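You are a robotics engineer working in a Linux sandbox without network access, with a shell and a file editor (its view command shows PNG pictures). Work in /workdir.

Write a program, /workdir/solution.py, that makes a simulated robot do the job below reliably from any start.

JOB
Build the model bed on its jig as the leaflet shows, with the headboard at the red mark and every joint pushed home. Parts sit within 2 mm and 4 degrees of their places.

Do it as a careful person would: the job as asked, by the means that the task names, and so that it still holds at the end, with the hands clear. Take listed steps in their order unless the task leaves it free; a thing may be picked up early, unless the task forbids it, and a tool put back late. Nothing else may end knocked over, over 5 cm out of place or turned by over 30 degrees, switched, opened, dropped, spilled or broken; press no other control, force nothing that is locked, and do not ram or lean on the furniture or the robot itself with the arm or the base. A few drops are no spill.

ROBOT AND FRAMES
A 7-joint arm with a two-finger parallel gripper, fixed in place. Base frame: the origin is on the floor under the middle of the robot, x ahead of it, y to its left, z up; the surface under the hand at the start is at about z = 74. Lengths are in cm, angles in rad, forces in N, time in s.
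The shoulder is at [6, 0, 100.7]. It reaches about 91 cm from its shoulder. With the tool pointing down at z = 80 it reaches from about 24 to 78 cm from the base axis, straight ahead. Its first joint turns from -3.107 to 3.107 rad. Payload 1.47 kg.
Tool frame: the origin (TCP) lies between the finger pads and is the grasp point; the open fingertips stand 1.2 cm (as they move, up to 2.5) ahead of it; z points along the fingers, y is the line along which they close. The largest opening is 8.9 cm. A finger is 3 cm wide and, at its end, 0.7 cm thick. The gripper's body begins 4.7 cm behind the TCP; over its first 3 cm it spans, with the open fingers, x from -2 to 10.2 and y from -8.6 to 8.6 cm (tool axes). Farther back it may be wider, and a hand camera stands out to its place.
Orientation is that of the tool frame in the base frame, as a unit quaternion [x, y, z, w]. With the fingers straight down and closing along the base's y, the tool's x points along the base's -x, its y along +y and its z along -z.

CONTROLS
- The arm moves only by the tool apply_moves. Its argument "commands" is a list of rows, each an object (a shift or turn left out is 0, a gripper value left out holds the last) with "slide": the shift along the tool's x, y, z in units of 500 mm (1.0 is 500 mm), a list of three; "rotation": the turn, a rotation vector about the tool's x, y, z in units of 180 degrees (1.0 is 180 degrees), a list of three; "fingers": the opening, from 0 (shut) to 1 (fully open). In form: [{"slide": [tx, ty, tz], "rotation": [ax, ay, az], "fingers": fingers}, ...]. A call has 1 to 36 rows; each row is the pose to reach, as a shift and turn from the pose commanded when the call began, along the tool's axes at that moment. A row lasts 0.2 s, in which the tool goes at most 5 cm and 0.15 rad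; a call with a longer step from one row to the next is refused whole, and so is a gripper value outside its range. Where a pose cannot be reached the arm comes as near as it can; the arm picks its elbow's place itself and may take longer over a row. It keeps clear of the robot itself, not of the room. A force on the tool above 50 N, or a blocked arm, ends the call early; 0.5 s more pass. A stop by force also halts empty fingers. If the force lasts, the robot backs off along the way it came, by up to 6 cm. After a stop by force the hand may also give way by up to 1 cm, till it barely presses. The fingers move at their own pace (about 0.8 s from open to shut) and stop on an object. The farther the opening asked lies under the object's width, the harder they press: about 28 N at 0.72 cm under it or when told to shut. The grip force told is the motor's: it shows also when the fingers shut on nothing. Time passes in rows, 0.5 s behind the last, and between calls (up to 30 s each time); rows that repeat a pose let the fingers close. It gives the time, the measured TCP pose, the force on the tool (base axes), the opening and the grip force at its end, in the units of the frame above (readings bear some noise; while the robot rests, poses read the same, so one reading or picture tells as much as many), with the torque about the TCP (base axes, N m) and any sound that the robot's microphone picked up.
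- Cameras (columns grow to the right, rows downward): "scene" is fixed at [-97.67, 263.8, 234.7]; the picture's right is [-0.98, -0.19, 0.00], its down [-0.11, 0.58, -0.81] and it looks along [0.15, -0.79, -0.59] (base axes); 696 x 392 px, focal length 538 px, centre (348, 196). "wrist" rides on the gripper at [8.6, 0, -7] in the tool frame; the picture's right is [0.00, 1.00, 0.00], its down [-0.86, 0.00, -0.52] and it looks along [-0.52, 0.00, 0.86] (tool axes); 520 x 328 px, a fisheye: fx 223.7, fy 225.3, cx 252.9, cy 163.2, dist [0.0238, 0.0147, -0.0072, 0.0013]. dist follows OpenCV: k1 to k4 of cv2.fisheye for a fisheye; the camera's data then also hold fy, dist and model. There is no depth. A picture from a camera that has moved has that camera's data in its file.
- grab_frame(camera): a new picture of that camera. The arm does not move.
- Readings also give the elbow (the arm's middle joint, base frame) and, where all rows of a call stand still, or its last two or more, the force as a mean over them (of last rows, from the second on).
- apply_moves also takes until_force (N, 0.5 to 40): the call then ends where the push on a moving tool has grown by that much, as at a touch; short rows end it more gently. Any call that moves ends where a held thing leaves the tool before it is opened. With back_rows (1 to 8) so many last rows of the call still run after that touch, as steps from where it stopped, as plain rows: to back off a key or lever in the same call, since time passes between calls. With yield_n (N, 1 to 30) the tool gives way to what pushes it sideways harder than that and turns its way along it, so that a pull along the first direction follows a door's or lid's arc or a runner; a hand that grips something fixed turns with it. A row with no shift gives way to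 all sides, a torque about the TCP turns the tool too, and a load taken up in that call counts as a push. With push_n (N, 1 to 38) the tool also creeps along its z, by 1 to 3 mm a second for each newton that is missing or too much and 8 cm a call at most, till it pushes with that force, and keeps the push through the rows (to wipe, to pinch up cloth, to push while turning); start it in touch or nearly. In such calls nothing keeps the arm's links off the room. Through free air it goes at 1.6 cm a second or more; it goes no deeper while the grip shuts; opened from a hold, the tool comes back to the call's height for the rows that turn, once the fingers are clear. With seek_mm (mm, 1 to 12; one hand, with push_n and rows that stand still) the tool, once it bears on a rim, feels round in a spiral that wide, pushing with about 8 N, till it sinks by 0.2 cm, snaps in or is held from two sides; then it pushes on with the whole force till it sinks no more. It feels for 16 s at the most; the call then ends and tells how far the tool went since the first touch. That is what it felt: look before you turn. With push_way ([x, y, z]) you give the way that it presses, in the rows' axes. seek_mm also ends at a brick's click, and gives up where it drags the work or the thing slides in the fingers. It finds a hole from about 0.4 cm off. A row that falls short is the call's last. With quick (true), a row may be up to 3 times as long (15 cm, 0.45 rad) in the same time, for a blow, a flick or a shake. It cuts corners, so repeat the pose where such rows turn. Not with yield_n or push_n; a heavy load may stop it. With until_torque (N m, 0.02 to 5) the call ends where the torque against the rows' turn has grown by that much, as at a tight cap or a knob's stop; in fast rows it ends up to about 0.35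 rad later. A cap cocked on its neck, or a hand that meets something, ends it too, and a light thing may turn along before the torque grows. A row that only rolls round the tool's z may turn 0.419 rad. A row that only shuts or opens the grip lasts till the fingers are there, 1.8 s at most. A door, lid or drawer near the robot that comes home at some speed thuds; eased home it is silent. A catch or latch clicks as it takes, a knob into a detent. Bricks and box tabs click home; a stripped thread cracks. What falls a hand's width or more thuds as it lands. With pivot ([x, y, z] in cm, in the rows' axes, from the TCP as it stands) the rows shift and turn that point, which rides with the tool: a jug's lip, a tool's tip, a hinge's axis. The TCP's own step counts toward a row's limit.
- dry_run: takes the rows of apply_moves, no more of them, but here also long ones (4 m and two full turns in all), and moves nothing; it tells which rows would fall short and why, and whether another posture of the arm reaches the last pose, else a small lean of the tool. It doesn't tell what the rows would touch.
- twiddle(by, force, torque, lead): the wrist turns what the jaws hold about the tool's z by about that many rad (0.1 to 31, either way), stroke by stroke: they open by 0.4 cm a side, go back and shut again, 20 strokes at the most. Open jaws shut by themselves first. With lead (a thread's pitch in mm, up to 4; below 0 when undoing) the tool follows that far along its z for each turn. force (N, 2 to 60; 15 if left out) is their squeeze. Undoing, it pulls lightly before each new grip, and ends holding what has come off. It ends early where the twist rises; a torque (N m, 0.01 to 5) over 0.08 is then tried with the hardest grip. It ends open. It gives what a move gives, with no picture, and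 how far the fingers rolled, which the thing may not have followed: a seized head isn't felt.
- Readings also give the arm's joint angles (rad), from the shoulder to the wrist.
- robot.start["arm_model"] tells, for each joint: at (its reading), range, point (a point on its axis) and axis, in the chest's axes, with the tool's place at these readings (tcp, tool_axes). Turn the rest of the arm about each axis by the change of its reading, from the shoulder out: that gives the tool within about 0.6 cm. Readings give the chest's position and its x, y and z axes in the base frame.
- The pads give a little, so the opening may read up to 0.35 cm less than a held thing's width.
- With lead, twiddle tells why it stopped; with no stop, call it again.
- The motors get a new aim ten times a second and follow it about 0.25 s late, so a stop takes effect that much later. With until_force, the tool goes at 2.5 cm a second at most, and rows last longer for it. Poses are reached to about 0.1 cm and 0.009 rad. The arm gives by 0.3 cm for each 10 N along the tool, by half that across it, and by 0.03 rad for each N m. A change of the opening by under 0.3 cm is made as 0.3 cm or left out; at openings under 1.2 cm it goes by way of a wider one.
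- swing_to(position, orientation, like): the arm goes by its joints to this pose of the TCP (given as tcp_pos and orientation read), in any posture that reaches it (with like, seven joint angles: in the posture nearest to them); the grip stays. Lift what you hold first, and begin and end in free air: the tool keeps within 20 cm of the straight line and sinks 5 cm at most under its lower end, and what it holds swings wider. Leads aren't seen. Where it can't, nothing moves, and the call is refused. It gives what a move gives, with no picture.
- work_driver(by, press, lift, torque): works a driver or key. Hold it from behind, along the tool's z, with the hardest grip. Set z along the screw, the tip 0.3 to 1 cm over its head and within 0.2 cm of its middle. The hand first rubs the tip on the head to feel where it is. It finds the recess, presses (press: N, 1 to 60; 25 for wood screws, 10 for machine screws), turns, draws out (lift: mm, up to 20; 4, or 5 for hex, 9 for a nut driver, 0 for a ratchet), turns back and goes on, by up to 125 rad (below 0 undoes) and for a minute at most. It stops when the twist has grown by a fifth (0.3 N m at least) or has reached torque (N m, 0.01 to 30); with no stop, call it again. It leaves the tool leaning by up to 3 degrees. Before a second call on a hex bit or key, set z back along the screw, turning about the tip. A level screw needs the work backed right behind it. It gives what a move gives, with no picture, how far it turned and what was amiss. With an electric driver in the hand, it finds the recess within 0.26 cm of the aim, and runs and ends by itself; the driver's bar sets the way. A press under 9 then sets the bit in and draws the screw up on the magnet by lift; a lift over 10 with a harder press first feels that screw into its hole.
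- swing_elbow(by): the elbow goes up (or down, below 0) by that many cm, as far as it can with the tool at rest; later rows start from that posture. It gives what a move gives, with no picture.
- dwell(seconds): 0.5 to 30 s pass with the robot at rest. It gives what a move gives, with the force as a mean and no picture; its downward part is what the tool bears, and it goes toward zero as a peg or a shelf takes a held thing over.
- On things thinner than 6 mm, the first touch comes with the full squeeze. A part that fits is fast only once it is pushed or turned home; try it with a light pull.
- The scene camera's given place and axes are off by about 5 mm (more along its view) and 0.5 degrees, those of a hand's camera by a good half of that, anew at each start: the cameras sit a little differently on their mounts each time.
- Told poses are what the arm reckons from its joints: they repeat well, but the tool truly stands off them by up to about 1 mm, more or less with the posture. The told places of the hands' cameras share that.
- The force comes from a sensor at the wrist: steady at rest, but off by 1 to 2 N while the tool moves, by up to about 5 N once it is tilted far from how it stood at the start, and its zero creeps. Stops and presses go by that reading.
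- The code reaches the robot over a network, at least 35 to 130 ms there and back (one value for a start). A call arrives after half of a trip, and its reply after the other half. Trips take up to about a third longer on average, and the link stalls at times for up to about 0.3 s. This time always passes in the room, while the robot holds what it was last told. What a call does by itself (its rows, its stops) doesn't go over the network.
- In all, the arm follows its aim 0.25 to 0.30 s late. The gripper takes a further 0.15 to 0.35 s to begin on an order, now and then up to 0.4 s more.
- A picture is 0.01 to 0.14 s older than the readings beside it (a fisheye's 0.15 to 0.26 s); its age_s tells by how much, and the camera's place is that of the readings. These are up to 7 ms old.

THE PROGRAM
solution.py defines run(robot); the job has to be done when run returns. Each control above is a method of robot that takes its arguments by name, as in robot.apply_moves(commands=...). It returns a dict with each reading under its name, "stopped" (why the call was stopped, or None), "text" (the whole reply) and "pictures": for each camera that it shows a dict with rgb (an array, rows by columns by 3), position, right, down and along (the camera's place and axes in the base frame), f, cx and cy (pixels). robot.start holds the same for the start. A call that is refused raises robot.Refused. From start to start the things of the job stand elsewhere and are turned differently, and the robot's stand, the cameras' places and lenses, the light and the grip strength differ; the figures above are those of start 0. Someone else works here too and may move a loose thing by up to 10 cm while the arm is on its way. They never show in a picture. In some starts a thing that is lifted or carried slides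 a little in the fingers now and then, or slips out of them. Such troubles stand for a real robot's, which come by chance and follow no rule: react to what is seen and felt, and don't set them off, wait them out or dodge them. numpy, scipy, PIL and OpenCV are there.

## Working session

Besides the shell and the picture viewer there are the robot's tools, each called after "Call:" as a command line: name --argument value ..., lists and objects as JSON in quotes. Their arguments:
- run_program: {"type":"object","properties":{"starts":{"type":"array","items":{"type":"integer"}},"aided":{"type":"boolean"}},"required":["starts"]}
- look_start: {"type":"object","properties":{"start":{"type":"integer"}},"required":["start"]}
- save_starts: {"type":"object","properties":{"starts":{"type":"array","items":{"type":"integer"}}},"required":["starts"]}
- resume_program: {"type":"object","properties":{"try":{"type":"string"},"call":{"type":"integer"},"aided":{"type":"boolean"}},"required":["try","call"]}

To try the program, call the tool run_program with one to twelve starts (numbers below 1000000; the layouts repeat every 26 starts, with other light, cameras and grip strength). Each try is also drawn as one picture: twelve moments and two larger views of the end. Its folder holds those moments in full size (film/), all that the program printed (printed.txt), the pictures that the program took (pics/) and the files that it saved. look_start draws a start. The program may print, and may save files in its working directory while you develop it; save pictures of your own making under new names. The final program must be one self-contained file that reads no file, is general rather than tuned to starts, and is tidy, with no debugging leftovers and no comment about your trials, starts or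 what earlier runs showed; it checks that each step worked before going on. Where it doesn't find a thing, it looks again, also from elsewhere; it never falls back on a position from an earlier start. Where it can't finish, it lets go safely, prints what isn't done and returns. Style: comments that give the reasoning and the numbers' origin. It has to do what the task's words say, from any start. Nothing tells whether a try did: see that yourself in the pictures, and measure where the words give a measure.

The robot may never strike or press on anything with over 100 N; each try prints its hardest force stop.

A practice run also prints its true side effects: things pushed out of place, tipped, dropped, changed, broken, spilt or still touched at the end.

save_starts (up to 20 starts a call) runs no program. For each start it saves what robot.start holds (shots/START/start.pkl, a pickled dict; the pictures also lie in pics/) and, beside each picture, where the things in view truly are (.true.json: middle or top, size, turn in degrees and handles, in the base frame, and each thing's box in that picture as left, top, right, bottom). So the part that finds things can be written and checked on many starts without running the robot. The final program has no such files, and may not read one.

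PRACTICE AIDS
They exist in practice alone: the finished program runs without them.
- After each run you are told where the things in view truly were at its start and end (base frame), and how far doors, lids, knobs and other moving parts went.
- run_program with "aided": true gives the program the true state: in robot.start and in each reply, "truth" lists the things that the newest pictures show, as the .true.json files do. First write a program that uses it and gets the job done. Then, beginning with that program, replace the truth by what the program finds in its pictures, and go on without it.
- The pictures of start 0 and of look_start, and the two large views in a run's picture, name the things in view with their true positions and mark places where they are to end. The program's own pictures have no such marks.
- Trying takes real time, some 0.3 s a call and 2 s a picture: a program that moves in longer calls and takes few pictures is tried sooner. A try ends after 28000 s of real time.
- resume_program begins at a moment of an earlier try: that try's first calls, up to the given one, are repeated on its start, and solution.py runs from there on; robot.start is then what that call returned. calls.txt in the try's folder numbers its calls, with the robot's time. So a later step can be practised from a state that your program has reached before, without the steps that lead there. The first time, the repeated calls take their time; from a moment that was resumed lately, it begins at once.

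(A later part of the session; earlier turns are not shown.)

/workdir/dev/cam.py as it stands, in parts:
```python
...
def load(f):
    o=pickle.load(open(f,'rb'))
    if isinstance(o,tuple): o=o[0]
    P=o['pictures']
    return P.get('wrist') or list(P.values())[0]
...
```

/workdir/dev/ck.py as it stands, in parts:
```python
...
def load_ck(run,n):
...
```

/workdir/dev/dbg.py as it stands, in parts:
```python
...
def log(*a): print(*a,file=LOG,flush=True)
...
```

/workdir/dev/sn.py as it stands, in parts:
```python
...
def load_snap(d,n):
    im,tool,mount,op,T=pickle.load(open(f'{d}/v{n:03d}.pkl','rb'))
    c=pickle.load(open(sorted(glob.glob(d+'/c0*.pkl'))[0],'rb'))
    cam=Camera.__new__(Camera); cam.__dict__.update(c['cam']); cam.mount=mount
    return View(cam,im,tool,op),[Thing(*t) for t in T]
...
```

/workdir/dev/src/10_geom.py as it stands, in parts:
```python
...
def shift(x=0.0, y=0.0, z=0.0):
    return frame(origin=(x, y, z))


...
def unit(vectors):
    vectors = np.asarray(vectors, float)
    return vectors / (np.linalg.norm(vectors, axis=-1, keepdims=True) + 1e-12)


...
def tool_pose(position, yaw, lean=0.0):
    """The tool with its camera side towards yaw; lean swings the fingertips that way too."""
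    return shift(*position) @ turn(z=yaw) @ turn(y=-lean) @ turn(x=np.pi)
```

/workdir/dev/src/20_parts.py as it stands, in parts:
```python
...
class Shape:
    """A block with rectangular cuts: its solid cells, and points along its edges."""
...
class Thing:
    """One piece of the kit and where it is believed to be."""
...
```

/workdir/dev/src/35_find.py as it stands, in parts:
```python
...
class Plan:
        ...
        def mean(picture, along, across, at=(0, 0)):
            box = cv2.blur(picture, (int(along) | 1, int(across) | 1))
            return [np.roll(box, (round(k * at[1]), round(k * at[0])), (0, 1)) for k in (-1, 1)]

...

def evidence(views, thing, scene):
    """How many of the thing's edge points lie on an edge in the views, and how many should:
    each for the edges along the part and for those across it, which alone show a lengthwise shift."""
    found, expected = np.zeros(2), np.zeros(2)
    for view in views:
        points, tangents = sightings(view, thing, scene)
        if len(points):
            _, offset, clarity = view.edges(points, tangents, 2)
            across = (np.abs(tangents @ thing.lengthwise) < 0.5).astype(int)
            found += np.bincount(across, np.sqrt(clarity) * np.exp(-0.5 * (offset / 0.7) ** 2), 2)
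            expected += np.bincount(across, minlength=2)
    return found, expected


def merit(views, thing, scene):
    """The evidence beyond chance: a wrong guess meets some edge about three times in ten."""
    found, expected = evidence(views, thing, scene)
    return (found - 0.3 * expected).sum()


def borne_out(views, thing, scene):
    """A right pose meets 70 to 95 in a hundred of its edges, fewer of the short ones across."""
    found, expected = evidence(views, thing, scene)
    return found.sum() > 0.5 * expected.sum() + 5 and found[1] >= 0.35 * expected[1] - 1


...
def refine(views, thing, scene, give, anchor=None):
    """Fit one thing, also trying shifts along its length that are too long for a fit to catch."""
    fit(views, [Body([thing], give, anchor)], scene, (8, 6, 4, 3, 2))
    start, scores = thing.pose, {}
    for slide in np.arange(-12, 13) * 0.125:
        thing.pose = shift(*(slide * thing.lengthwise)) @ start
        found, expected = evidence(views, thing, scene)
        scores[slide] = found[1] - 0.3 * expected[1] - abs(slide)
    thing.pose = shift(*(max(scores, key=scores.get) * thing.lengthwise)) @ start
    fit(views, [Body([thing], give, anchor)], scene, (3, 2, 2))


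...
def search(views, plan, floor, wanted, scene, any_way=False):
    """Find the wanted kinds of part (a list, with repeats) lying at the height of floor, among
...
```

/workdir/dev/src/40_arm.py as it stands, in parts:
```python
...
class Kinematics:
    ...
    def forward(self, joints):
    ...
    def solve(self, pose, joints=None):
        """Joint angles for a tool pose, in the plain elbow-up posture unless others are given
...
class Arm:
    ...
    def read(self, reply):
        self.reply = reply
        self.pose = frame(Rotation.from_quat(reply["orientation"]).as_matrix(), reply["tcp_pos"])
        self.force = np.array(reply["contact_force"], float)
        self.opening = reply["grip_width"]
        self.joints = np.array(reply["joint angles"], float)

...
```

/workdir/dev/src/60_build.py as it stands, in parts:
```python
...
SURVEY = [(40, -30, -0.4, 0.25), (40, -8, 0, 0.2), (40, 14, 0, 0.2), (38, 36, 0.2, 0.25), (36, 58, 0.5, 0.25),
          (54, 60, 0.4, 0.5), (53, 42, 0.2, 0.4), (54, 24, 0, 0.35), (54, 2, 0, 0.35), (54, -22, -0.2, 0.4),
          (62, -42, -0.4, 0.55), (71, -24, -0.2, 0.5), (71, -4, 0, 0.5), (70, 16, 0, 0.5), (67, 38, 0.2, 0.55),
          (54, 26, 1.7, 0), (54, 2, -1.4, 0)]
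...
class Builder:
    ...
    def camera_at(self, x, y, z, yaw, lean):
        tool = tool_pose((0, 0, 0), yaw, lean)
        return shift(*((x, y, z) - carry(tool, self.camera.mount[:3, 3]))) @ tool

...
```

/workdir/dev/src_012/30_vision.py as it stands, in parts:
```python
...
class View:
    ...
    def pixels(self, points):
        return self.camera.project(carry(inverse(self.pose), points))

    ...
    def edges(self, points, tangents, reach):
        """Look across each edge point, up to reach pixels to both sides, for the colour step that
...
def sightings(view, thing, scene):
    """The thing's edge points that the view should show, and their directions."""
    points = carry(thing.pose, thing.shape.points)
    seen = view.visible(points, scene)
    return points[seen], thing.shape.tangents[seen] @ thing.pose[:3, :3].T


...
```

```bash
cd /workdir; cat dev/post.py; cat dev/ck.py; python3 dev/post.py 017_start12 017_start4 | cut -c1-150 | head -120
```

```text
exec(open('/workdir/dev/ck.py').read())
for run in sys.argv[1:]:
    print(run)
    for f in sorted(glob.glob(f'/workdir/runs/{run}/c0*.pkl')):
        c=pickle.load(open(f,'rb')); a=FakeArm(c); k=a.kinematics
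        if c['held'] is not None: continue
        j=k.solve(a.pose); e=k.forward(j)[2][3] if j is not None else None
        print(f[-8:-4],len(c['built']),np.round(a.pose[:3,3]),np.round(a.joints,1),'elbow',np.round(c['reply']['elbow']),'plain',None if j is None else np.round(e), round(float(k.spare(a.pose)),1))
print(k.range.T)
exec(open('/workdir/dev/common.py').read())
class FakeArm(Arm):
    def __init__(s,c):
        s.kinematics=Kinematics.__new__(Kinematics); s.kinematics.__dict__.update(c['kin']); s.read(c['reply']); s.aim=c['aim']
def load_ck(run,n):
    d=glob.glob('/workdir/runs/'+run)[0]
    c=pickle.load(open(f'{d}/c{n:04d}.pkl','rb'))
    b=Builder.__new__(Builder); T=lambda t:None if t is None else Thing(*t)
    b.jig=T(c['jig']); b.loose=[T(t) for t in c['loose']]; b.built={STEPS[i]:T(t) for i,t in enumerate(c['built'].values())} if any(',' in k for k in c['built']) else {next(q for q in STEPS if q.name==k):T(t) for k,t in c['built'].items()}; b.held=T(c['held']); b.hold=c['hold']
    b.reseated=collections.Counter(); b.width=c.get('width'); b.lost_at=c.get('lost_at')
    b.arm=FakeArm(c); b.camera=Camera.__new__(Camera); b.camera.__dict__.update(c['cam']); b.surveyed=c['surveyed']
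    b.room=Room.__new__(Room); b.room.__dict__.update(dict(np.load(d+'/room.npz'))); b.planner=Planner(b.arm,b.room,b.jig)
    return b
def changes(run,lim=0.5):
    d=glob.glob('/workdir/runs/'+run)[0]; prev=None
    for f in sorted(glob.glob(d+'/c0*.pkl')):
        c=pickle.load(open(f,'rb')); L=[Thing(*t) for t in c['loose']]
        if prev is not None:
            for t in L:
                same=[p for p in prev if p.kind==t.kind]
                if not same: print(f[-8:],'new',t.kind,t.centre); continue
                p=min(same,key=lambda p:np.linalg.norm(p.centre-t.centre))
                if np.linalg.norm(p.centre-t.centre)>lim:
                    gone=[q.centre for q in same if min(np.linalg.norm(q.centre-u.centre) for u in L if u.kind==t.kind)>lim]
                    print(f[-8:],t.kind,gone,'->',t.centre,twist(t.pose)[3:])
        prev=L
017_start12
0037 0 [53. 11. 95.] [ 0.6  0.  -0.4  2.   0.   1.1  1.6] elbow [ 12.   2. 130.] plain [ 12.   1. 130.] 20.4
0050 1 [72.  1. 87.] [ 0.2  0.8 -0.3  1.2  0.2  1.2 -0.1] elbow [ 30.   3. 118.] plain [ 30.   0. 118.] 5.2
0065 2 [72. 24. 87.] [ 0.4  1.  -0.2  0.8  0.2  1.3  0.3] elbow [ 32.  11. 111.] plain [ 32.   9. 112.] 1.1
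0082 3 [55.  1. 87.] [ 0.3  0.2 -0.3  2.1  0.1  0.8 -0. ] elbow [ 17.   2. 128.] plain [ 17.   0. 128.] 21.9
0097 4 [55. 24. 87.] [ 0.6  0.4 -0.1  1.9  0.1  0.9  0.4] elbow [ 19.   8. 126.] plain [ 20.   7. 126.] 16.5
0110 5 [72. 12. 88.] [ 0.2  0.8 -0.1  1.1  0.   1.2 -1.4] elbow [ 30.   5. 117.] plain [ 31.   5. 117.] 3.9
0123 6 [55. 12. 88.] [ 0.3  0.2 -0.1  2.   0.   0.9 -1.4] elbow [ 17.   3. 128.] plain [ 17.   3. 128.] 20.2
0136 7 [65.  1. 88.] [ 0.3  0.5 -0.3  1.6  0.2  1.  -0.1] elbow [ 25.   3. 124.] plain [ 24.   0. 124.] 11.9
0149 8 [64. 24. 88.] [ 0.6  0.6 -0.2  1.5  0.1  1.1  0.3] elbow [ 25.  10. 122.] plain [ 25.   8. 122.] 8.7
0162 9 [64. 14. 88.] [ 0.1  0.5  0.1  1.7  0.1  1.  -1.4] elbow [ 24.   2. 124.] plain [ 24.   3. 124.] 12.6
0177 10 [64.  5. 90.] [ 0.3  0.4 -0.2  1.7  0.1  1.   0. ] elbow [ 23.   3. 125.] plain [ 23.   1. 125.] 12.8
0190 11 [64.  9. 90.] [ 0.3  0.5 -0.2  1.7  0.1  1.   0.1] elbow [ 23.   5. 125.] plain [ 23.   3. 125.] 12.3
0203 12 [64. 12. 90.] [ 0.4  0.5 -0.2  1.6  0.1  1.1  0.1] elbow [ 23.   6. 124.] plain [ 24.   4. 124.] 11.6
0217 13 [63. 16. 90.] [ 0.5  0.4 -0.2  1.8  0.   0.8  0.3] elbow [ 21.   6. 126.] plain [ 21.   5. 126.] 14.7
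017_start4
0037 0 [53. 10. 95.] [ 0.4  0.  -0.2  2.   0.   1.1  1.6] elbow [ 12.   2. 130.] plain [ 12.   1. 130.] 20.3
0052 1 [62. 11. 87.] [ 0.4  0.4 -0.2  1.7  0.1  1.   0.1] elbow [ 23.   5. 125.] plain [ 23.   3. 125.] 14.2
0067 2 [62. 34. 87.] [ 0.6  0.8 -0.1  1.2  0.   1.2  0.5] elbow [ 26.  13. 118.] plain [ 27.  12. 118.] 5.5
0082 3 [45. 11. 87.] [ 0.3 -0.1 -0.1  2.4 -0.   0.8  0.3] elbow [  9.   1. 130.] plain [  9.   1. 130.] 30.2
0098 4 [45. 34. 87.] [ 0.7  0.3  0.1  2.  -0.1  0.9  0.8] elbow [ 16.   8. 128.] plain [ 16.   9. 128.] 19.5
0113 5 [62. 23. 88.] [ 0.4  0.5  0.   1.6 -0.   1.  -1.2] elbow [ 24.   7. 123.] plain [ 24.   7. 123.] 10.6
0128 6 [45. 21. 90.] [ 0.5  0.  -0.   2.3 -0.   0.9  2.1] elbow [ 11.   3. 130.] plain [ 11.   3. 130.] 25.7
0143 7 [54. 11. 88.] [ 0.3  0.2 -0.1  2.1  0.   0.9  0.2] elbow [ 16.   2. 129.] plain [ 16.   2. 129.] 21.8
0156 8 [54. 34. 88.] [ 0.6  0.5  0.1  1.7 -0.   1.   0.6] elbow [ 21.  10. 124.] plain [ 21.  10. 124.] 12.3
0169 9 [54. 24. 89.] [ 0.2  0.3  0.2  2.   0.1  0.9 -1.2] elbow [ 18.   4. 128.] plain [ 18.   5. 128.] 19.0
0183 10 [54. 15. 90.] [ 0.3  0.2 -0.   2.   0.   0.9  0.3] elbow [ 16.   3. 129.] plain [ 16.   3. 129.] 20.3
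0197 11 [54. 19. 90.] [ 0.4  0.2  0.   2.  -0.   1.   0.4] elbow [ 17.   4. 128.] plain [ 17.   4. 128.] 18.9
0210 12 [54. 22. 90.] [ 0.4  0.3  0.   1.9 -0.   1.   0.4] elbow [ 17.   5. 128.] plain [ 17.   5. 128.] 17.7
0225 13 [54. 26. 90.] [ 0.5  0.3  0.   1.8 -0.   1.   0.5] elbow [ 19.   7. 127.] plain [ 18.   7. 127.] 15.9
0266 14 [54. 30. 90.] [ 2.8 -0.7 -2.   1.7 -0.7  1.2  1. ] elbow [ 27.  -2. 122.] plain [ 19.   8. 126.] 14.4
0291 15 [59. 34. 96.] [ 3.  -1.1 -1.7  1.2 -1.1  1.7  1. ] elbow [ 33.   2. 114.] plain [ 23.  11. 122.] 5.8
0318 16 [48. 34. 95.] [ 2.7 -0.8 -1.7  1.7 -0.8  1.4  1.2] elbow [ 27.  -4. 121.] plain [ 15.   7. 128.] 14.9
0337 16 [50. -5. 85.] [ 0.2 -0.  -0.3  2.5  0.1  0.4 -0.2] elbow [ 11.  -1. 130.] plain [ 11.  -1. 130.] 32.5
0351 16 [50. -6. 84.] [ 0.2  0.  -0.3  2.4  0.1  0.5 -0.2] elbow [ 12.  -1. 130.] plain [ 12.  -1. 130.] 30.9
0364 17 [54. 34. 92.] [ 0.7  0.3 -0.   1.8 -0.1  0.9  0.7] elbow [ 17.   9. 127.] plain [ 17.   9. 127.] 15.0
0378 18 [54. 34. 94.] [ 0.6  0.4  0.   1.6 -0.   1.2  0.6] elbow [ 20.  10. 125.] plain [ 20.  10. 125.] 10.7
0402 19 [39. 32. 89.] [ 0.7 -0.1  0.1  2.5 -0.3  0.5  0.6] elbow [  8.   2. 130.] plain [  8.   2. 130.] 31.6
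0425 20 [39. 32. 88.] [ 0.7 -0.1  0.1  2.5 -0.3  0.5  0.7] elbow [  8.   2. 130.] plain [  8.   2. 130.] 31.6
[[-3.054 -2.025 -3.054 -0.052 -3.054 -1.658 -3.054]
 [ 3.054  2.059  3.054  3.159  3.054  3.107  3.054]]
```

```bash
cd /workdir; sed -n 290,350p runs/017_start4/log.txt | cut -c1-220
```

```text
  see post True ev 153/190 58/73
   [v75 call 305]
 pick post cost 0.1 tilt 0.00 moved [-0.121  0.025 -0.01 ] None w 2.39 22.9 [ 0.021  0.022 -0.063]
  free [-0.067  0.029  0.011] gain 2.5 True
   [v76 call 309]
  hand [-0.007  0.021 -0.006  0.005  0.002  0.   ] work [ 0.026  0.049 -0.103] ev 129/161 39/56
  free [-0.037  0.01   0.009] gain 4.1 True
   [v77 call 311]
  hand [ 0.008  0.004 -0.008 -0.     0.003  0.001] work [ 0.129 -0.057  0.022] ev 127/161 37/56
  align 1 [-0.035  0.055 -0.041  0.001  0.003 -0.001]
   <checkpoint hover call 312>
  lower stopped in row 13: [ 0.056 -0.065  0.259  0.001  0.001 -0.001] [-0.7 -0.2  0.1]
  SEEK [-0.028  0.108 -0.459 -0.019  0.009 -0.009] [0.9 4.  9.7] 563.9 None
  lower stopped in row 4:  [-0.057  0.048 -0.479 -0.019  0.007 -0.007] [-0.7  0.7  1.1]
   [v78 call 318]
  measure post 1 [-0.137  0.015 -0.192] 0.004 ev 147/183 46/64
plank 1 568.1
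   <checkpoint step call 318>
  TRAVEL out of reach [52.85 42.26 90.01] [ 3.063 -1.229 -1.581  1.426 -1.337  1.581  1.347]
  see cherry plank True ev 89/140 22/54
   [v79 call 323]
 pick cherry plank cost 0.3 tilt 0.15 moved [-1.452  0.01  -0.002] None w 1.21 22.9 [-0.025  0.008  0.022]
  free [1.287 0.291 0.046] gain 16.1 False
  SLID
   [v80 call 327]
  hand [1.302 0.032 0.289 0.001 0.046 0.002] work [-0.009 -0.025  0.023] ev 56/66 13/40
  free [ 0.11  -0.225 -0.04 ] gain 6.1 False
  SLID
   [v81 call 329]
  hand [ 0.134 -0.006 -0.224 -0.002 -0.039 -0.001] work [ 0.069 -0.097 -0.011] ev 46/64 17/39
 TROUBLE the part has slid too far in the fingers
plank 1 589.9
   <checkpoint step call 329>
  free [-0.019  0.455 -0.059] gain 29.2 False
  SLID
   [v82 call 331]
  hand [-0.034  0.002  0.456  0.001 -0.059  0.   ] work [-0.114  0.021  0.026] ev 58/68 15/39
 TROUBLE the part has slid in the fingers
plank 1 595.9
   <checkpoint step call 331>
  free [-0.005 -0.012  0.003] gain -0.2 True
   [v83 call 333]
  hand [-0.002 -0.002  0.    -0.     0.    -0.   ] work [-0.048  0.05  -0.04 ] ev 54/68 14/39
  lower stopped in row 4:  [-0.097 -0.066 -0.056 -0.     0.003  0.003] [-0.1  0.6 -0.1]
plank 1 605.2
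   <checkpoint step call 337>
  see cherry plank True ev 79/140 26/54
   [v84 call 339]
 pick cherry plank cost 0.3 tilt 0.15 moved [ 1.294 -0.059  0.002] None w 1.21 22.4 [0.045 0.003 0.059]
  free [ 1.375  0.281 -0.002] gain 27.0 False
  SLID
   [v85 call 343]
  hand [ 1.385  0.031  0.283 -0.001 -0.003  0.001] work [ 0.034 -0.03   0.021] ev 64/66 16/39
  free [ 0.02  -0.104 -0.   ] gain 1.6 True
   [v86 call 345]
  hand [-0.003 -0.    -0.003 -0.001  0.001 -0.   ] work [ 0.09  -0.103 -0.027] ev 44/66 16/39
 TROUBLE the part has slid too far in the fingers
plank 1 618.2
   <checkpoint step call 345>
  free [ 0.005 -0.059 -0.008] gain -0.7 True
   [v87 call 347]
```

```bash
cd /workdir; cat dev/sn.py; python3 dev/sn.py 017_start4 79 -79 80 -80
```

```text
exec(open('/workdir/dev/common.py').read())
def load_snap(d,n):
    im,tool,mount,op,T=pickle.load(open(f'{d}/v{n:03d}.pkl','rb'))
    c=pickle.load(open(sorted(glob.glob(d+'/c0*.pkl'))[0],'rb'))
    cam=Camera.__new__(Camera); cam.__dict__.update(c['cam']); cam.mount=mount
    return View(cam,im,tool,op),[Thing(*t) for t in T]
if __name__=='__main__':
    d=glob.glob('/workdir/runs/'+sys.argv[1]+'*')[0]; I=[]
    sc=float(os.environ.get('SC',1.5))
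    for n in sys.argv[2:]:
        v,T=load_snap(d,abs(int(n))); im=draw(v,T if int(n)>0 else [],sc=sc); cv2.putText(im,n,(5,25),0,.8,(0,255,255),2); I.append(im)
    sheet(I,min(len(I),int(1600/520/sc)))
```

View /workdir/dev/a.png

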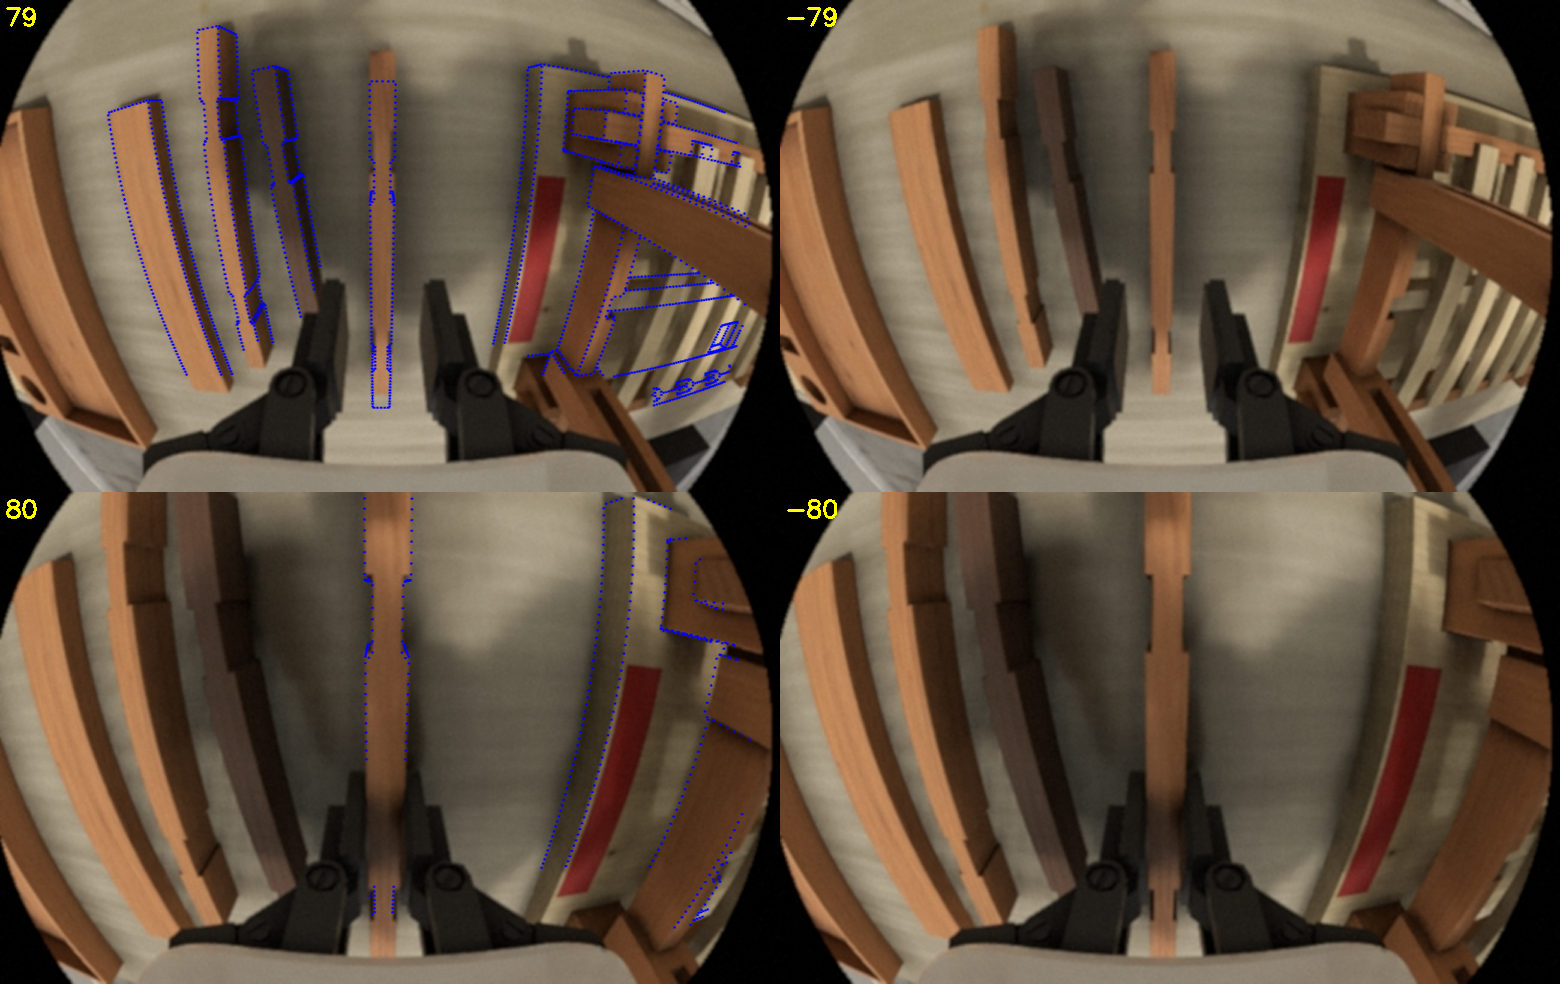

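```bash
cd /workdir; cat dev/common.py; ls runs | tr '\n' ' '; grep -h "^ pick" runs/017_*/log.txt | awk '{print}' | python3 -c "
import sys,re
for l in sys.stdin:
    m=re.search(r'moved \[(.*?)\]',l); v=[float(x) for x in m.group(1).split()]
    if max(abs(v[0]),abs(v[1]))>0.25: print(l[:110].rstrip())
"
```

```text
import glob,pickle,json,time,sys,os
for f in sorted(glob.glob('/workdir/dev/src/*.py')): exec(compile(open(f).read(),f,'exec'))
log=print; snap=checkpoint=dump=lambda *a:None
def evs(views,t,scene):
    f,e=evidence(views,t,scene); return f'ev {f[0]:.0f}/{e[0]:.0f} {f[1]:.0f}/{e[1]:.0f}'
np.set_printoptions(precision=3,suppress=True,linewidth=170)
def toolof(r): return frame(Rotation.from_quat(r['orientation']).as_matrix(),r['tcp_pos'])
def load_survey(s,run='*'):
    D=pickle.load(open(sorted(glob.glob(f'/workdir/runs/{run}_start{s}/survey.pkl'))[-1],'rb'))
    if isinstance(D[0][0],dict):
        cam=Camera(D[0][0],toolof(D[0][1]))
        return cam,[View(cam,p['rgb'],toolof(r),r['grip_width']) for p,r in D]
    d=sorted(glob.glob(f'/workdir/runs/{run}_start{s}/survey.pkl'))[-1][:-11]
    c=pickle.load(open(sorted(glob.glob(d+'/c0*.pkl'))[0],'rb'))
    cam=Camera.__new__(Camera); cam.__dict__.update(c['cam'])
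    return cam,[View(cam,im,tool,8.88) for im,tool in D]
def draw(v,things,scene=None,sc=2,mask=False,col=(255,0,0)):
    im=v.image[...,::-1].clip(0,255).astype(np.uint8).copy()
    if mask: im[~v.free]=im[~v.free]//2+np.array([0,90,0],np.uint8)
    im=cv2.resize(im,None,fx=sc,fy=sc,interpolation=cv2.INTER_CUBIC)
    for t in things:
        P,_=sightings(v,t,scene or things)
        for u in (v.pixels(P)+.5)*sc-.5: cv2.circle(im,tuple(np.round(u*16).astype(int)),10,col,-1,cv2.LINE_AA,4)
    return im
def sheet(T,n,f='/workdir/dev/a.png'):
    T=list(T)
    while len(T)%n: T.append(T[0]*0)
    cv2.imwrite(f,np.vstack([np.hstack(T[i:i+n]) for i in range(0,len(T),n)]))
NM={'model leg':'leg','long side rail':'side rail','foot rail':'foot rail','notched head rail':'head rail','centre beam':'beam','model slat':'slat','forked post':'post','cherry plank':'cherry plank','dark plank':'dark plank'}
def truth(s):
    T={}
    for c in ('scene','wrist'):
        for q in json.load(open(f'/workdir/shots/{s}/pics/000_{c}.true.json'))['things']: T[tuple(q['centre'])]=q
    return list(T.values())
def errs(s,F):
    E=[]
    for q in truth(s):
        c=[f for f in F if f.kind==NM.get(q['name'])]
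        if not c: continue
        f=min(c,key=lambda f:np.linalg.norm(f.centre-q['centre']))
        E.append(f.centre-q['centre'])
    return np.mean(E,0),np.std(E,0)
002_start1 003_start0 004_start0 005_start0 006_start0 007_start0 008_start0 009_start0 009_start1 009_start2 009_start3 009_start4 009_start5 009_start6 009_start7 009_start8 009_start9 010_start0 011_start0 012_start1 012_start10 012_start11 012_start4 012_start5 012_start8 013_start4 014_start4 015_start1 015_start10 015_start12 015_start4 015_start5 015_start8 016_start1 017_start1 017_start10 017_start12 017_start4 017_start5 017_start8  pick post cost 3.6 tilt 0.75 moved [-0.011  0.256  0.   ] None w 2.41 27.4 [ 0.081 -0.02  -0.022]
 pick cherry plank cost 0.3 tilt 0.15 moved [-1.444 -0.039 -0.001] None w 1.21 27.9 [ 0.009  0.003 -0.038]
 pick beam cost 0.4 tilt 0.15 moved [-0.269  0.003  0.001] None w 1.21 22.9 [ 0.005 -0.033  0.013]
 pick cherry plank cost 0.3 tilt 0.15 moved [-1.452  0.01  -0.002] None w 1.21 22.9 [-0.025  0.008  0.022]
 pick cherry plank cost 0.3 tilt 0.15 moved [ 1.294 -0.059  0.002] None w 1.21 22.4 [0.045 0.003 0.059]
 pick cherry plank cost 0.3 tilt 0.15 moved [-1.163  0.068  0.002] None w 1.2 26.8 [ 0.017 -0.006  0.028]
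 pick cherry plank cost 0.2 tilt 0.01 moved [ 1.416  0.033 -0.   ] None w 1.2 26.8 [ 0.033 -0.048 -0.024]
```

```bash
cd /workdir; cat > dev/t_see.py <<'E'
# close looks: refine from lengthwise offsets; report how far from the surveyed pose it ends
exec(open('/workdir/dev/sn.py').read().split("if __name__")[0])
import re
res=collections.defaultdict(list)
for d in sorted(glob.glob('/workdir/runs/'+(sys.argv[1] if len(sys.argv)>1 else '017')+'_*')):
    L=open(d+'/log.txt').read().split('\n'); ck=None; want=None
    for l in L:
        m=re.search(r'<checkpoint \w+ call (\d+)>',l)
        if m: ck=int(m.group(1))
        m=re.match(r'  see (.*) True',l)
        if m: want=m.group(1)
        m=re.search(r'\[v(\d+) call',l)
        if m and want:
            v,T=load_snap(d,int(m.group(1))); c=pickle.load(open(f'{d}/c{ck:04d}.pkl','rb'))
            t=T[0]; cand=[Thing(*q) for q in c['loose'] if q[0]==want]; want=None
            if not cand: continue
            ref=min(cand,key=lambda q:np.linalg.norm(q.centre-t.centre))
            if np.linalg.norm(ref.centre-t.centre)>2 or not borne_out([v],t,T): continue
            out=[]
            for off in (0,-1.1,0.6):
                t.pose=shift(*(off*ref.lengthwise))@ref.pose if t.kind!='leg' else ref.pose
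                refine([v],t,T,(0.3,0.3,0.05,0.004,0.004,0.03))
                out.append((t.centre-ref.centre)@ref.lengthwise)
                if off==0: f,e=evidence([v],t,T); ok=borne_out([v],t,T)
            res[t.kind].append(np.r_[out,f/np.maximum(e,1e-9),e])
            if np.abs(out).max()>0.3 or not ok: print(d[-8:],m.group(1),t.kind,np.array(out),f,e,ok)
for k,r in res.items():
    r=np.array(r); print(f'{k:13}',len(r),'off mean',r[:,0].mean().round(2),'sd',r[:,0].std().round(2),'along min/mean',r[:,3].min().round(2),r[:,3].mean().round(2),'across',r[:,4].min().round(2),r[:,4].mean().round(2),'n',r[:,5:].mean(0).round())
E
time python3 dev/t_see.py
```

```text
7_start1 81 cherry plank [ 0.216 -1.788  0.217] [114.258  26.676] [140.  54.] True
_start10 71 cherry plank [-1.442 -2.033  0.028] [87.405 30.009] [140.  54.] True
_start10 75 cherry plank [-0.041 -0.044  1.861] [116.626  26.716] [140.  54.] True
7_start4 79 cherry plank [-1.452 -2.104 -0.906] [88.622 22.438] [140.  54.] True
7_start4 84 cherry plank [ 1.294 -0.122  1.824] [78.691 26.227] [140.  54.] True
7_start4 96 cherry plank [ 0.016 -2.067  0.018] [123.443  27.42 ] [140.  72.] True
7_start5 79 cherry plank [ 0.062 -2.046  0.057] [118.793  33.898] [140.  54.] True
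7_start5 84 dark plank [-0.031 -0.991 -0.989] [109.188  29.582] [128.  49.] True
7_start5 99 cherry plank [-0.039 -2.125  2.026] [120.797  28.107] [140.  72.] True
7_start8 79 cherry plank [-1.163 -2.166 -0.984] [108.089  27.623] [140.  54.] True
7_start8 87 cherry plank [ 1.414 -1.986  1.793] [99.105 24.601] [140.  54.] True
leg           24 off mean -0.05 sd 0.03 along min/mean 0.71 0.78 across 0.65 0.77 n [125.  78.]
side rail     12 off mean 0.01 sd 0.05 along min/mean 0.77 0.88 across 0.71 0.83 n [211.  72.]
foot rail     6 off mean -0.03 sd 0.07 along min/mean 0.81 0.85 across 0.7 0.83 n [149.  23.]
head rail     6 off mean 0.05 sd 0.04 along min/mean 0.87 0.88 across 0.65 0.77 n [144.  56.]
beam          6 off mean -0.04 sd 0.1 along min/mean 0.95 0.96 across 0.91 0.96 n [154.   8.]
slat          28 off mean -0.01 sd 0.04 along min/mean 0.91 0.95 across 0.55 0.81 n [114.  16.]
post          11 off mean -0.03 sd 0.08 along min/mean 0.64 0.8 across 0.48 0.69 n [185.  65.]
cherry plank  13 off mean -0.09 sd 0.84 along min/mean 0.56 0.78 across 0.38 0.49 n [140.  57.]
dark plank    5 off mean -0.0 sd 0.04 along min/mean 0.73 0.81 across 0.6 0.75 n [136.  51.]
cap           5 off mean -0.03 sd 0.03 along min/mean 0.85 0.89 across 0.79 0.86 n [144.  24.]
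real	0m14.190s
user	0m14.149s
sys	0m0.182s
```

```bash
cd /workdir; python3 - <<'E'
import re
p='dev/src/35_find.py'; s=open(p).read()
old=s[s.index('def evidence('):s.index('def merit(')]
new='''def evidence(views, thing, scene):
    """How many of the thing's edge points lie on an edge in the views, and how many should:
    each for the edges that run along the part in the picture and for those that run across it,
    which alone show a lengthwise shift. Points that crowd closer than 2 pixels count for less."""
    found, expected = np.zeros(2), np.zeros(2)
    for view in views:
        points, tangents = sightings(view, thing, scene)
        if len(points):
            _, offset, clarity = view.edges(points, tangents, 2)
            edge, axis = (view.pixels(points + Shape.SPACING * way) - view.pixels(points) for way in (tangents, thing.lengthwise))
            across = (np.abs((unit(edge) * unit(axis)).sum(1)) < 0.87).astype(int)
            weight = np.minimum(np.linalg.norm(edge, axis=1) / 2, 1)
            found += np.bincount(across, weight * np.sqrt(clarity) * np.exp(-0.5 * (offset / 0.7) ** 2), 2)
            expected += np.bincount(across, weight, 2)
    return found, expected


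'''
s=s.replace(old,new)
s=s.replace('''        scores[slide] = found[1] - 0.3 * expected[1] - abs(slide)
''','''        # Long edges fit wherever the part is put, so for them it is the misses that tell.
        scores[slide] = (found - (0.8, 0.3) * expected).sum() - abs(slide)
''')
open(p,'w').write(s)
E
python3 dev/t_see.py; python3 dev/t_see.py 015; cat dev/t.py
```

```text
leg           24 off mean -0.05 sd 0.02 along min/mean 0.71 0.77 across 0.62 0.78 n [149.  42.]
side rail     12 off mean 0.01 sd 0.05 along min/mean 0.77 0.88 across 0.77 0.88 n [227.  45.]
foot rail     6 off mean -0.03 sd 0.07 along min/mean 0.82 0.86 across 0.63 0.76 n [158.  11.]
head rail     6 off mean 0.05 sd 0.04 along min/mean 0.85 0.88 across 0.68 0.76 n [157.  36.]
beam          6 off mean -0.04 sd 0.1 along min/mean 0.95 0.96 across 0.91 0.96 n [152.   8.]
slat          28 off mean -0.01 sd 0.04 along min/mean 0.91 0.95 across 0.55 0.93 n [114.  13.]
post          11 off mean -0.03 sd 0.08 along min/mean 0.67 0.8 across 0.7 0.8 n [207.  24.]
cherry plank  9 off mean 0.02 sd 0.08 along min/mean 0.76 0.81 across 0.61 0.76 n [160.  23.]
dark plank    5 off mean -0.0 sd 0.04 along min/mean 0.77 0.81 across 0.64 0.84 n [159.  19.]
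cap           5 off mean -0.03 sd 0.03 along min/mean 0.85 0.89 across 0.79 0.86 n [144.  24.]
5_start4 74 slat [1.224 0.229 1.726] [109.962   1.58 ] [150.712   8.   ] False
5_start5 53 beam [0.62  0.618 0.621] [134.914   7.986] [151.293   8.   ] True
leg           27 off mean -0.05 sd 0.03 along min/mean 0.73 0.77 across 0.65 0.8 n [149.  42.]
side rail     13 off mean 0.01 sd 0.05 along min/mean 0.79 0.88 across 0.79 0.87 n [227.  45.]
foot rail     6 off mean -0.02 sd 0.08 along min/mean 0.84 0.87 across 0.66 0.77 n [158.  11.]
head rail     5 off mean 0.06 sd 0.02 along min/mean 0.86 0.87 across 0.69 0.77 n [159.  36.]
beam          6 off mean 0.1 sd 0.23 along min/mean 0.89 0.95 across 0.9 0.97 n [152.   8.]
slat          22 off mean 0.04 sd 0.26 along min/mean 0.73 0.94 across 0.2 0.9 n [115.  13.]
post          3 off mean 0.03 sd 0.08 along min/mean 0.83 0.87 across 0.72 0.76 n [214.  21.]
exec(open('/workdir/dev/common.py').read())
KIT=[q.kind for q in STEPS]
def truth(s):
    T=[]
    for c in ('scene','wrist'):
        T+=json.load(open(f'/workdir/shots/{s}/pics/000_{c}.true.json'))['things']
    return T
for s in map(int,sys.argv[1:]):
    cam,V=load_survey(s)
    t=time.time()
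    jig=find_jig(V,74)
    fit(V,[Body([jig],(1,1,.5,.001,.001,.1))],[jig],(12,10,8,6,5,4,3,3,2),calibrate=True)
    bench=jig.pose[2,3]
    print('start',s,'jig',twist(jig.pose),twist(inverse(cam.told)@cam.mount),round(time.time()-t,1))
    P=Plan(V,*BENCH_AREA,bench+.9)
    F=search(V,P,bench,[q.kind for q in STEPS],[jig])
    print(len(F),round(time.time()-t,1),'missing',[k for k in set(KIT) if KIT.count(k)>sum(f.kind==k for f in F)])
    E=[]
    for q in truth(s):
        c=[f for f in F if f.kind==NM[q['name']]]
        f=min(c,key=lambda f:np.linalg.norm(f.centre-q['centre'])) if c else None
        if f is None or np.linalg.norm(f.centre-q['centre'])>.5: print('  BAD',q['name'],q['centre'],None if f is None else f.centre);continue
        if 'rail' in f.kind and abs(wrap(twist(f.pose)[5]-np.radians(q['yaw'])))>.1: print('  yaw',f.kind,np.degrees(twist(f.pose)[5]).round(),q['yaw'])
        E.append(f.centre-q['centre'])
    print('  err',np.mean(E,0),np.std(E,0))
    pickle.dump([(f.kind,f.pose) for f in [jig]+F],open(f'/workdir/dev/found{s}.pkl','wb'))
```

```bash
cd /workdir; sed -i "s/cam,V=load_survey(s)/cam,V=load_survey(s,'009')/" dev/t.py; (python3 dev/t.py 0 1 2 3 4 > /tmp/a1 2>&1 &  python3 dev/t.py 5 6 7 8 9 > /tmp/a2 2>&1; wait); cat /tmp/a1 /tmp/a2 | cut -c1-150
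```

```text
start 0 jig [63.842 17.512 73.949 -0.    -0.002  1.57 ] [-0.053  0.034 -0.326  0.002 -0.    -0.001] 1.8
20 14.4 missing []
  err [ 0.025  0.001 -0.049] [0.037 0.04  0.005]
start 1 jig [58.824 17.575 73.94  -0.001  0.002  1.572] [ 0.039 -0.198 -0.217 -0.008 -0.003  0.002] 1.8
20 14.6 missing []
  err [ 0.041  0.076 -0.054] [0.045 0.055 0.01 ]
start 2 jig [63.922 12.458 74.067 -0.002 -0.001  1.57 ] [-0.056 -0.235  0.077 -0.007 -0.005  0.005] 1.9
20 14.0 missing []
  err [ 0.117 -0.053  0.068] [0.03  0.05  0.007]
start 3 jig [63.805 17.562 74.01   0.001 -0.001  1.571] [ 0.09   0.404  0.374 -0.     0.003 -0.005] 2.0
20 16.3 missing []
  err [0.039 0.032 0.009] [0.035 0.034 0.007]
start 4 jig [53.78  22.51  74.11   0.001 -0.001  1.571] [ 0.041  0.171 -0.386 -0.001 -0.005 -0.004] 1.5
20 14.9 missing []
  err [0.022 0.005 0.106] [0.045 0.054 0.005]
start 5 jig [68.786  7.547 73.901  0.001  0.001  1.571] [ 0.152  0.069  0.23  -0.005 -0.003  0.001] 1.8
20 14.8 missing []
  err [ 0.011  0.022 -0.095] [0.038 0.03  0.003]
start 6 jig [53.763 22.59  73.996 -0.002  0.001  1.572] [ 0.088  0.175  0.213 -0.001 -0.001  0.001] 1.5
20 14.5 missing []
  err [-0.03   0.065 -0.002] [0.054 0.046 0.004]
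start 7 jig [63.696 12.578 73.888  0.001 -0.     1.572] [-0.17   0.232 -0.013 -0.001  0.003  0.   ] 1.8
20 13.8 missing []
  err [-0.074  0.032 -0.112] [0.045 0.04  0.004]
start 8 jig [63.828  2.492 74.046 -0.001 -0.001  1.571] [ 0.014  0.099 -0.367  0.001 -0.001 -0.001] 2.1
20 17.2 missing []
  err [ 0.028 -0.036  0.047] [0.026 0.039 0.005]
start 9 jig [58.826  2.438 74.133  0.    -0.     1.571] [ 0.075  0.094  0.129 -0.007 -0.002 -0.001] 2.0
20 15.2 missing []
  err [ 0.027 -0.052  0.131] [0.033 0.035 0.003]
```

```bash
cd /workdir; grep -n -B12 -A6 "TRAVEL" runs/017_start12/log.txt | cut -c1-200 | head -60; grep -h "^ pick" runs/017_*/log.txt | awk '{ for(i=1;i<=NF;i++) if($i=="tilt" && $(i+1)>0.2) print substr($0,1,50)}'
```

```text
223-   [v54 call 223]
224-  hand [ 0.021  0.064  0.001  0.001  0.001 -0.001] work [-0.023 -0.061  0.045] ev 70/72 5/10
225-  free [-0.049 -0.048  0.005] gain 2.2 True
226-   [v55 call 225]
227-  hand [ 0.002  0.01  -0.003  0.001  0.    -0.   ] work [ 0.035  0.03  -0.067] ev 70/72 7/10
228-  lower stopped in row 5:  [ 0.06  -0.101 -0.016 -0.002 -0.001 -0.004] [-0.3  0.2  0.4]
229-  see slat True ev 110/114 15/21
230-   [v56 call 231]
231- pick slat cost 0.1 tilt 0.00 moved [ 0.002 -0.101 -0.005] None w 1.61 27.9 [ 0.002  0.027 -0.042]
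232-  free [ 0.001 -0.027  0.   ] gain -0.0 True
233-   [v57 call 235]
234-  hand [-0.002  0.013 -0.007 -0.    -0.001 -0.   ] work [-0.043 -0.015  0.023] ev 64/68 9/10
235:  TRAVEL out of reach [61.58 12.19 85.55] [ 0.405  1.328 -1.185  0.511 -2.019 -1.595  3.079]
236- TROUBLE the robot refused a move: it found no way there; nothing moved
237-slat 5 390.0
238-   <checkpoint step call 238>
239:  TRAVEL out of reach [62.94 -9.09 79.51] [ 0.024  1.475 -1.395  0.48  -1.765 -1.566  2.688]
240- TROUBLE the robot refused a move: it found no way there; nothing moved
241-slat 5 393.8
242-   <checkpoint step call 241>
243:  TRAVEL out of reach [62.76 -9.36 82.44] [ 0.014  1.449 -1.48   0.457 -1.705 -1.627  2.693]
244- TROUBLE the robot refused a move: it found no way there; nothing moved
245-slat 5 396.2
246-   <checkpoint step call 244>
247:  TRAVEL out of reach [62.49 -9.6  84.46] [ 0.049  1.412 -1.482  0.539 -1.724 -1.646  2.644]
248- TROUBLE the robot refused a move: it found no way there; nothing moved
249-slat 5 398.6
250-   <checkpoint step call 247>
251:  TRAVEL out of reach [62.39 -9.9  86.8 ] [ 0.003  1.372 -1.449  0.457 -1.759 -1.67   2.681]
252- TROUBLE the robot refused a move: it found no way there; nothing moved
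253-slat 5 400.8
254-   <checkpoint step call 250>
255:  TRAVEL out of reach [ 62.23 -10.31  87.86] [-0.024  1.326 -1.286  0.426 -1.918 -1.648  2.709]
256- TROUBLE the robot refused a move: it found no way there; nothing moved
257-slat 5 402.9
258-   <checkpoint step call 253>
259:  TRAVEL out of reach [ 62.07 -10.56  88.96] [ 0.017  1.295 -1.306  0.52  -1.922 -1.646  2.658]
260- TROUBLE the robot refused a move: it found no way there; nothing moved
261-slat 5 405.1
262-   <checkpoint step call 256>
263:  TRAVEL out of reach [ 61.91 -10.78  90.12] [ 0.026  1.267 -1.295  0.552 -1.943 -1.648  2.639]
264- TROUBLE the robot refused a move: it found no way there; nothing moved
265-slat 5 407.2
266-   <checkpoint step call 259>
267:  TRAVEL out of reach [ 61.78 -10.87  91.12] [-0.021  1.262 -1.271  0.459 -1.957 -1.672  2.684]
268- TROUBLE the robot refused a move: it found no way there; nothing moved
269-slat 5 409.6
270-   <checkpoint step call 262>
271:  TRAVEL out of reach [ 61.58 -11.21  92.37] [-0.052  1.218 -1.107  0.428 -2.11  -1.655  2.71 ]
272- TROUBLE the robot refused a move: it found no way there; nothing moved
273-slat 5 411.8
274-   <checkpoint step call 265>
275:  TRAVEL out of reach [ 61.53 -11.34  92.79] [-0.045  1.211 -1.126  0.442 -2.098 -1.658  2.709]
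276- TROUBLE the robot refused a move: it found no way there; nothing moved
277-slat 5 413.9
278-   <checkpoint step call 268>
279:  TRAVEL out of reach [ 61.48 -11.43  93.17] [-0.045  1.206 -1.14   0.443 -2.086 -1.665  2.704]
280- TROUBLE the robot refused a move: it found no way there; nothing moved
281:  TRAVEL out of reach [ 61.39 -11.58  94.2 ] [-0.038  1.185 -1.145  0.464 -2.087 -1.667  2.691]
 pick slat cost 3.9 tilt 0.75 moved [-0.088  0.027
 pick post cost 3.6 tilt 0.75 moved [-0.011  0.256
 pick post cost 3.7 tilt 0.75 moved [0.005 0.012 0
 pick cap cost 1.0 tilt 0.30 moved [-0.037 -0.087 
 pick slat cost 1.7 tilt 0.30 moved [-0.065  0.015
 pick post cost 3.6 tilt 0.75 moved [ 0.006 -0.022
 pick post cost 3.7 tilt 0.60 moved [-0.001 -0.062
 pick cap cost 0.9 tilt 0.30 moved [-0.035 -0.058 
 pick slat cost 3.9 tilt 0.75 moved [-0.006 -0.034
 pick slat cost 4.2 tilt 0.75 moved [ 0.044 -0.046
 pick post cost 3.6 tilt 0.75 moved [-0.004 -0.035
 pick post cost 3.7 tilt 0.60 moved [-0.029 -0.094
 pick cap cost 1.3 tilt 0.30 moved [-0.049 -0.086 
 pick slat cost 2.9 tilt 0.45 moved [-0.082 -0.03 
 pick slat cost 3.1 tilt 0.45 moved [ 0.053 -0.   
 pick post cost 3.8 tilt 0.60 moved [ 0.008 -0.127
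 pick post cost 3.7 tilt 0.90 moved [-0.006 -0.039
 pick cap cost 1.9 tilt 0.45 moved [-0.062 -0.054 
 pick slat cost 1.1 tilt 0.30 moved [ 0.055  0.013
 pick post cost 3.7 tilt 0.75 moved [ 0.01   0.067
 pick post cost 3.7 tilt 0.60 moved [ 0.013 -0.055
```

```bash
cd /workdir; cat > dev/t_j6.py <<'E'
exec(open('/workdir/dev/ck.py').read())
b=load_ck('017_start12',37); k=b.arm.kinematics
print(k.points,k.axes,k.rest,k.wrist)
p,ax,pt=k.forward(np.zeros(7)); print(p,ax,pt)
for z in (77,85,100):
  print('z',z)
  for lean in (0,.3,.45,.6,.75,.9):
    r=[]
    for x in (30,36,42,48,54,60,66,72,78):
        j=k.solve(tool_pose((x,0,z),0,lean)); r.append('   --     ' if j is None else f'{j[1]:5.2f}/{j[5]:5.2f}')
    print(lean,' '.join(r))
for s in SURVEY:
    print(s,k.solve(b.camera_at(s[0],s[1],102,s[2],s[3])).round(2))
for h in (24,28): print(k.solve(b.camera_at(40,0,74+h,0,.3)))
E
python3 dev/t_j6.py
```

```text
[[  6.01   -0.008 100.68 ]
 [  6.01   -0.008 100.68 ]
 [ -2.265 -12.541 125.84 ]
 [  0.254  -8.8   128.53 ]
 [ 19.652  20.158 124.27 ]
 [ 19.652  20.158 124.27 ]
 [ 23.879  26.47  114.57 ]] [[ 0.     0.     1.   ]
 [-0.834  0.551  0.   ]
 [-0.283 -0.428  0.859]
 [-0.83   0.557  0.004]
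 [ 0.523  0.783 -0.337]
 [-0.831  0.556 -0.   ]
 [-0.    -0.001 -1.   ]] [ 0.986 -0.538 -0.008  2.453 -0.005  1.228 -2.16 ] [  4.223  -6.318 -24.672]
[[ -1.      0.     -0.     -4.099]
 [ -0.     -1.      0.      0.002]
 [ -0.      0.      1.    188.902]
 [  0.      0.      0.      1.   ]] [[ 0.  0.  1.]
 [-0.  1.  0.]
 [-0.  0.  1.]
 [-0.  1. -0.]
 [ 0.  0.  1.]
 [-0.  1. -0.]
 [-0.  0.  1.]] [[  6.01   -0.008 100.68 ]
 [  6.01   -0.008 100.68 ]
 [  6.008  -0.014 129.982]
 [ 11.259  -0.009 129.98 ]
 [  3.514  -0.001 164.23 ]
 [  3.514  -0.001 164.23 ]
 [ -4.093  -0.005 173.922]]
z 77
0 -0.32/ 0.40 -0.11/ 0.39  0.06/ 0.43  0.21/ 0.49  0.36/ 0.57  0.51/ 0.67  0.68/ 0.79  0.88/ 0.95  1.24/ 1.25
0.3    --      -0.14/-0.11  0.02/-0.07  0.16/ 0.00  0.29/ 0.08  0.42/ 0.18  0.56/ 0.28  0.72/ 0.41  0.91/ 0.57
0.45    --         --       0.09/-0.37  0.20/-0.28  0.31/-0.19  0.43/-0.09  0.55/ 0.02  0.69/ 0.15  0.86/ 0.29
0.6    --         --       0.23/-0.71  0.29/-0.59  0.38/-0.47  0.47/-0.36  0.58/-0.24  0.70/-0.11  0.84/ 0.03
0.75    --         --       0.45/-1.08  0.44/-0.91  0.48/-0.76  0.55/-0.63  0.64/-0.50  0.74/-0.37  0.87/-0.23
0.9    --         --       0.70/-1.44  0.63/-1.22  0.62/-1.05  0.66/-0.90  0.72/-0.76  0.81/-0.61  0.92/-0.47
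z 85
0 -0.68/ 0.84 -0.40/ 0.74 -0.18/ 0.72  0.01/ 0.73  0.19/ 0.78  0.37/ 0.86  0.55/ 0.96  0.77/ 1.11    --     
0.3    --      -0.61/ 0.39 -0.33/ 0.30 -0.11/ 0.29  0.06/ 0.32  0.23/ 0.38  0.40/ 0.46  0.57/ 0.57  0.78/ 0.71
0.45    --         --      -0.35/ 0.06 -0.13/ 0.04  0.05/ 0.07  0.21/ 0.13  0.36/ 0.21  0.52/ 0.31  0.71/ 0.44
0.6    --         --      -0.31/-0.23 -0.10/-0.24  0.07/-0.20  0.22/-0.13  0.36/-0.05  0.51/ 0.05  0.67/ 0.17
0.75    --         --         --       0.00/-0.55  0.14/-0.49  0.27/-0.41  0.40/-0.32  0.53/-0.21  0.68/-0.09
0.9    --         --         --       0.17/-0.90  0.26/-0.80  0.36/-0.69  0.47/-0.58  0.58/-0.47  0.72/-0.34
z 100
0 -0.86/ 1.37 -0.61/ 1.26 -0.39/ 1.20 -0.19/ 1.18  0.01/ 1.20  0.22/ 1.25  0.44/ 1.34  0.75/ 1.52    --     
0.3 -1.19/ 1.19 -0.90/ 1.00 -0.64/ 0.88 -0.40/ 0.81 -0.19/ 0.79  0.00/ 0.80  0.20/ 0.85  0.41/ 0.93  0.67/ 1.08
0.45 -1.39/ 1.12 -1.04/ 0.87 -0.75/ 0.70 -0.49/ 0.61 -0.27/ 0.57 -0.07/ 0.57  0.12/ 0.60  0.32/ 0.67  0.54/ 0.78
0.6 -1.61/ 1.08 -1.20/ 0.74 -0.84/ 0.52 -0.56/ 0.39 -0.33/ 0.34 -0.12/ 0.33  0.07/ 0.35  0.26/ 0.41  0.46/ 0.50
0.75    --         --      -0.92/ 0.32 -0.60/ 0.16 -0.35/ 0.09 -0.14/ 0.07  0.05/ 0.10  0.23/ 0.15  0.42/ 0.24
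0.9    --         --         --      -0.59/-0.11 -0.33/-0.18 -0.12/-0.19  0.07/-0.16  0.24/-0.11  0.42/-0.02
(40, -30, -0.4, 0.25) [-0.82 -0.36  0.    2.6   0.16  0.68 -0.53]
(40, -8, 0, 0.2) [-0.31 -0.82 -0.01  2.87  0.07  0.91 -0.36]
(40, 14, 0, 0.2) [ 0.52 -0.69  0.01  2.8  -0.12  0.87  0.61]
(38, 36, 0.2, 0.25) [ 1.03 -0.18 -0.03  2.42 -0.27  0.75  0.99]
(36, 58, 0.5, 0.25) [ 1.26  0.34 -0.07  1.78 -0.19  0.84  0.81]
(54, 60, 0.4, 0.5) [ 1.08  0.7  -0.15  1.37 -0.29  0.67  0.78]
(53, 42, 0.2, 0.4) [ 0.94  0.25 -0.13  1.99 -0.36  0.6   0.89]
(54, 24, 0, 0.35) [ 0.62 -0.05 -0.06  2.34 -0.35  0.58  0.83]
(54, 2, 0, 0.35) [ 0.05 -0.29 -0.    2.61 -0.04  0.47  0.09]
(54, -22, -0.2, 0.4) [-0.5  -0.11  0.03  2.46  0.26  0.42 -0.49]
(62, -42, -0.4, 0.55) [-0.8   0.43  0.15  1.86  0.26  0.34 -0.51]
(71, -24, -0.2, 0.5) [-0.44  0.39  0.08  1.88  0.15  0.38 -0.3 ]
(71, -4, 0, 0.5) [-0.1   0.27  0.04  2.07  0.08  0.3  -0.14]
(70, 16, 0, 0.5) [ 0.4   0.3  -0.13  2.01 -0.27  0.36  0.52]
(67, 38, 0.2, 0.55) [ 0.76  0.5  -0.18  1.73 -0.32  0.42  0.68]
(54, 26, 1.7, 0) [ 0.34  0.19 -0.    1.88  0.    1.08 -1.36]
(54, 2, -1.4, 0) [ 0.22  0.05 -0.    2.05  0.    1.04  1.62]
[ 0.002 -0.848  0.     3.064 -0.001  0.626  0.004]
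[ 0.002 -0.938  0.     2.98  -0.001  0.799  0.004]
```

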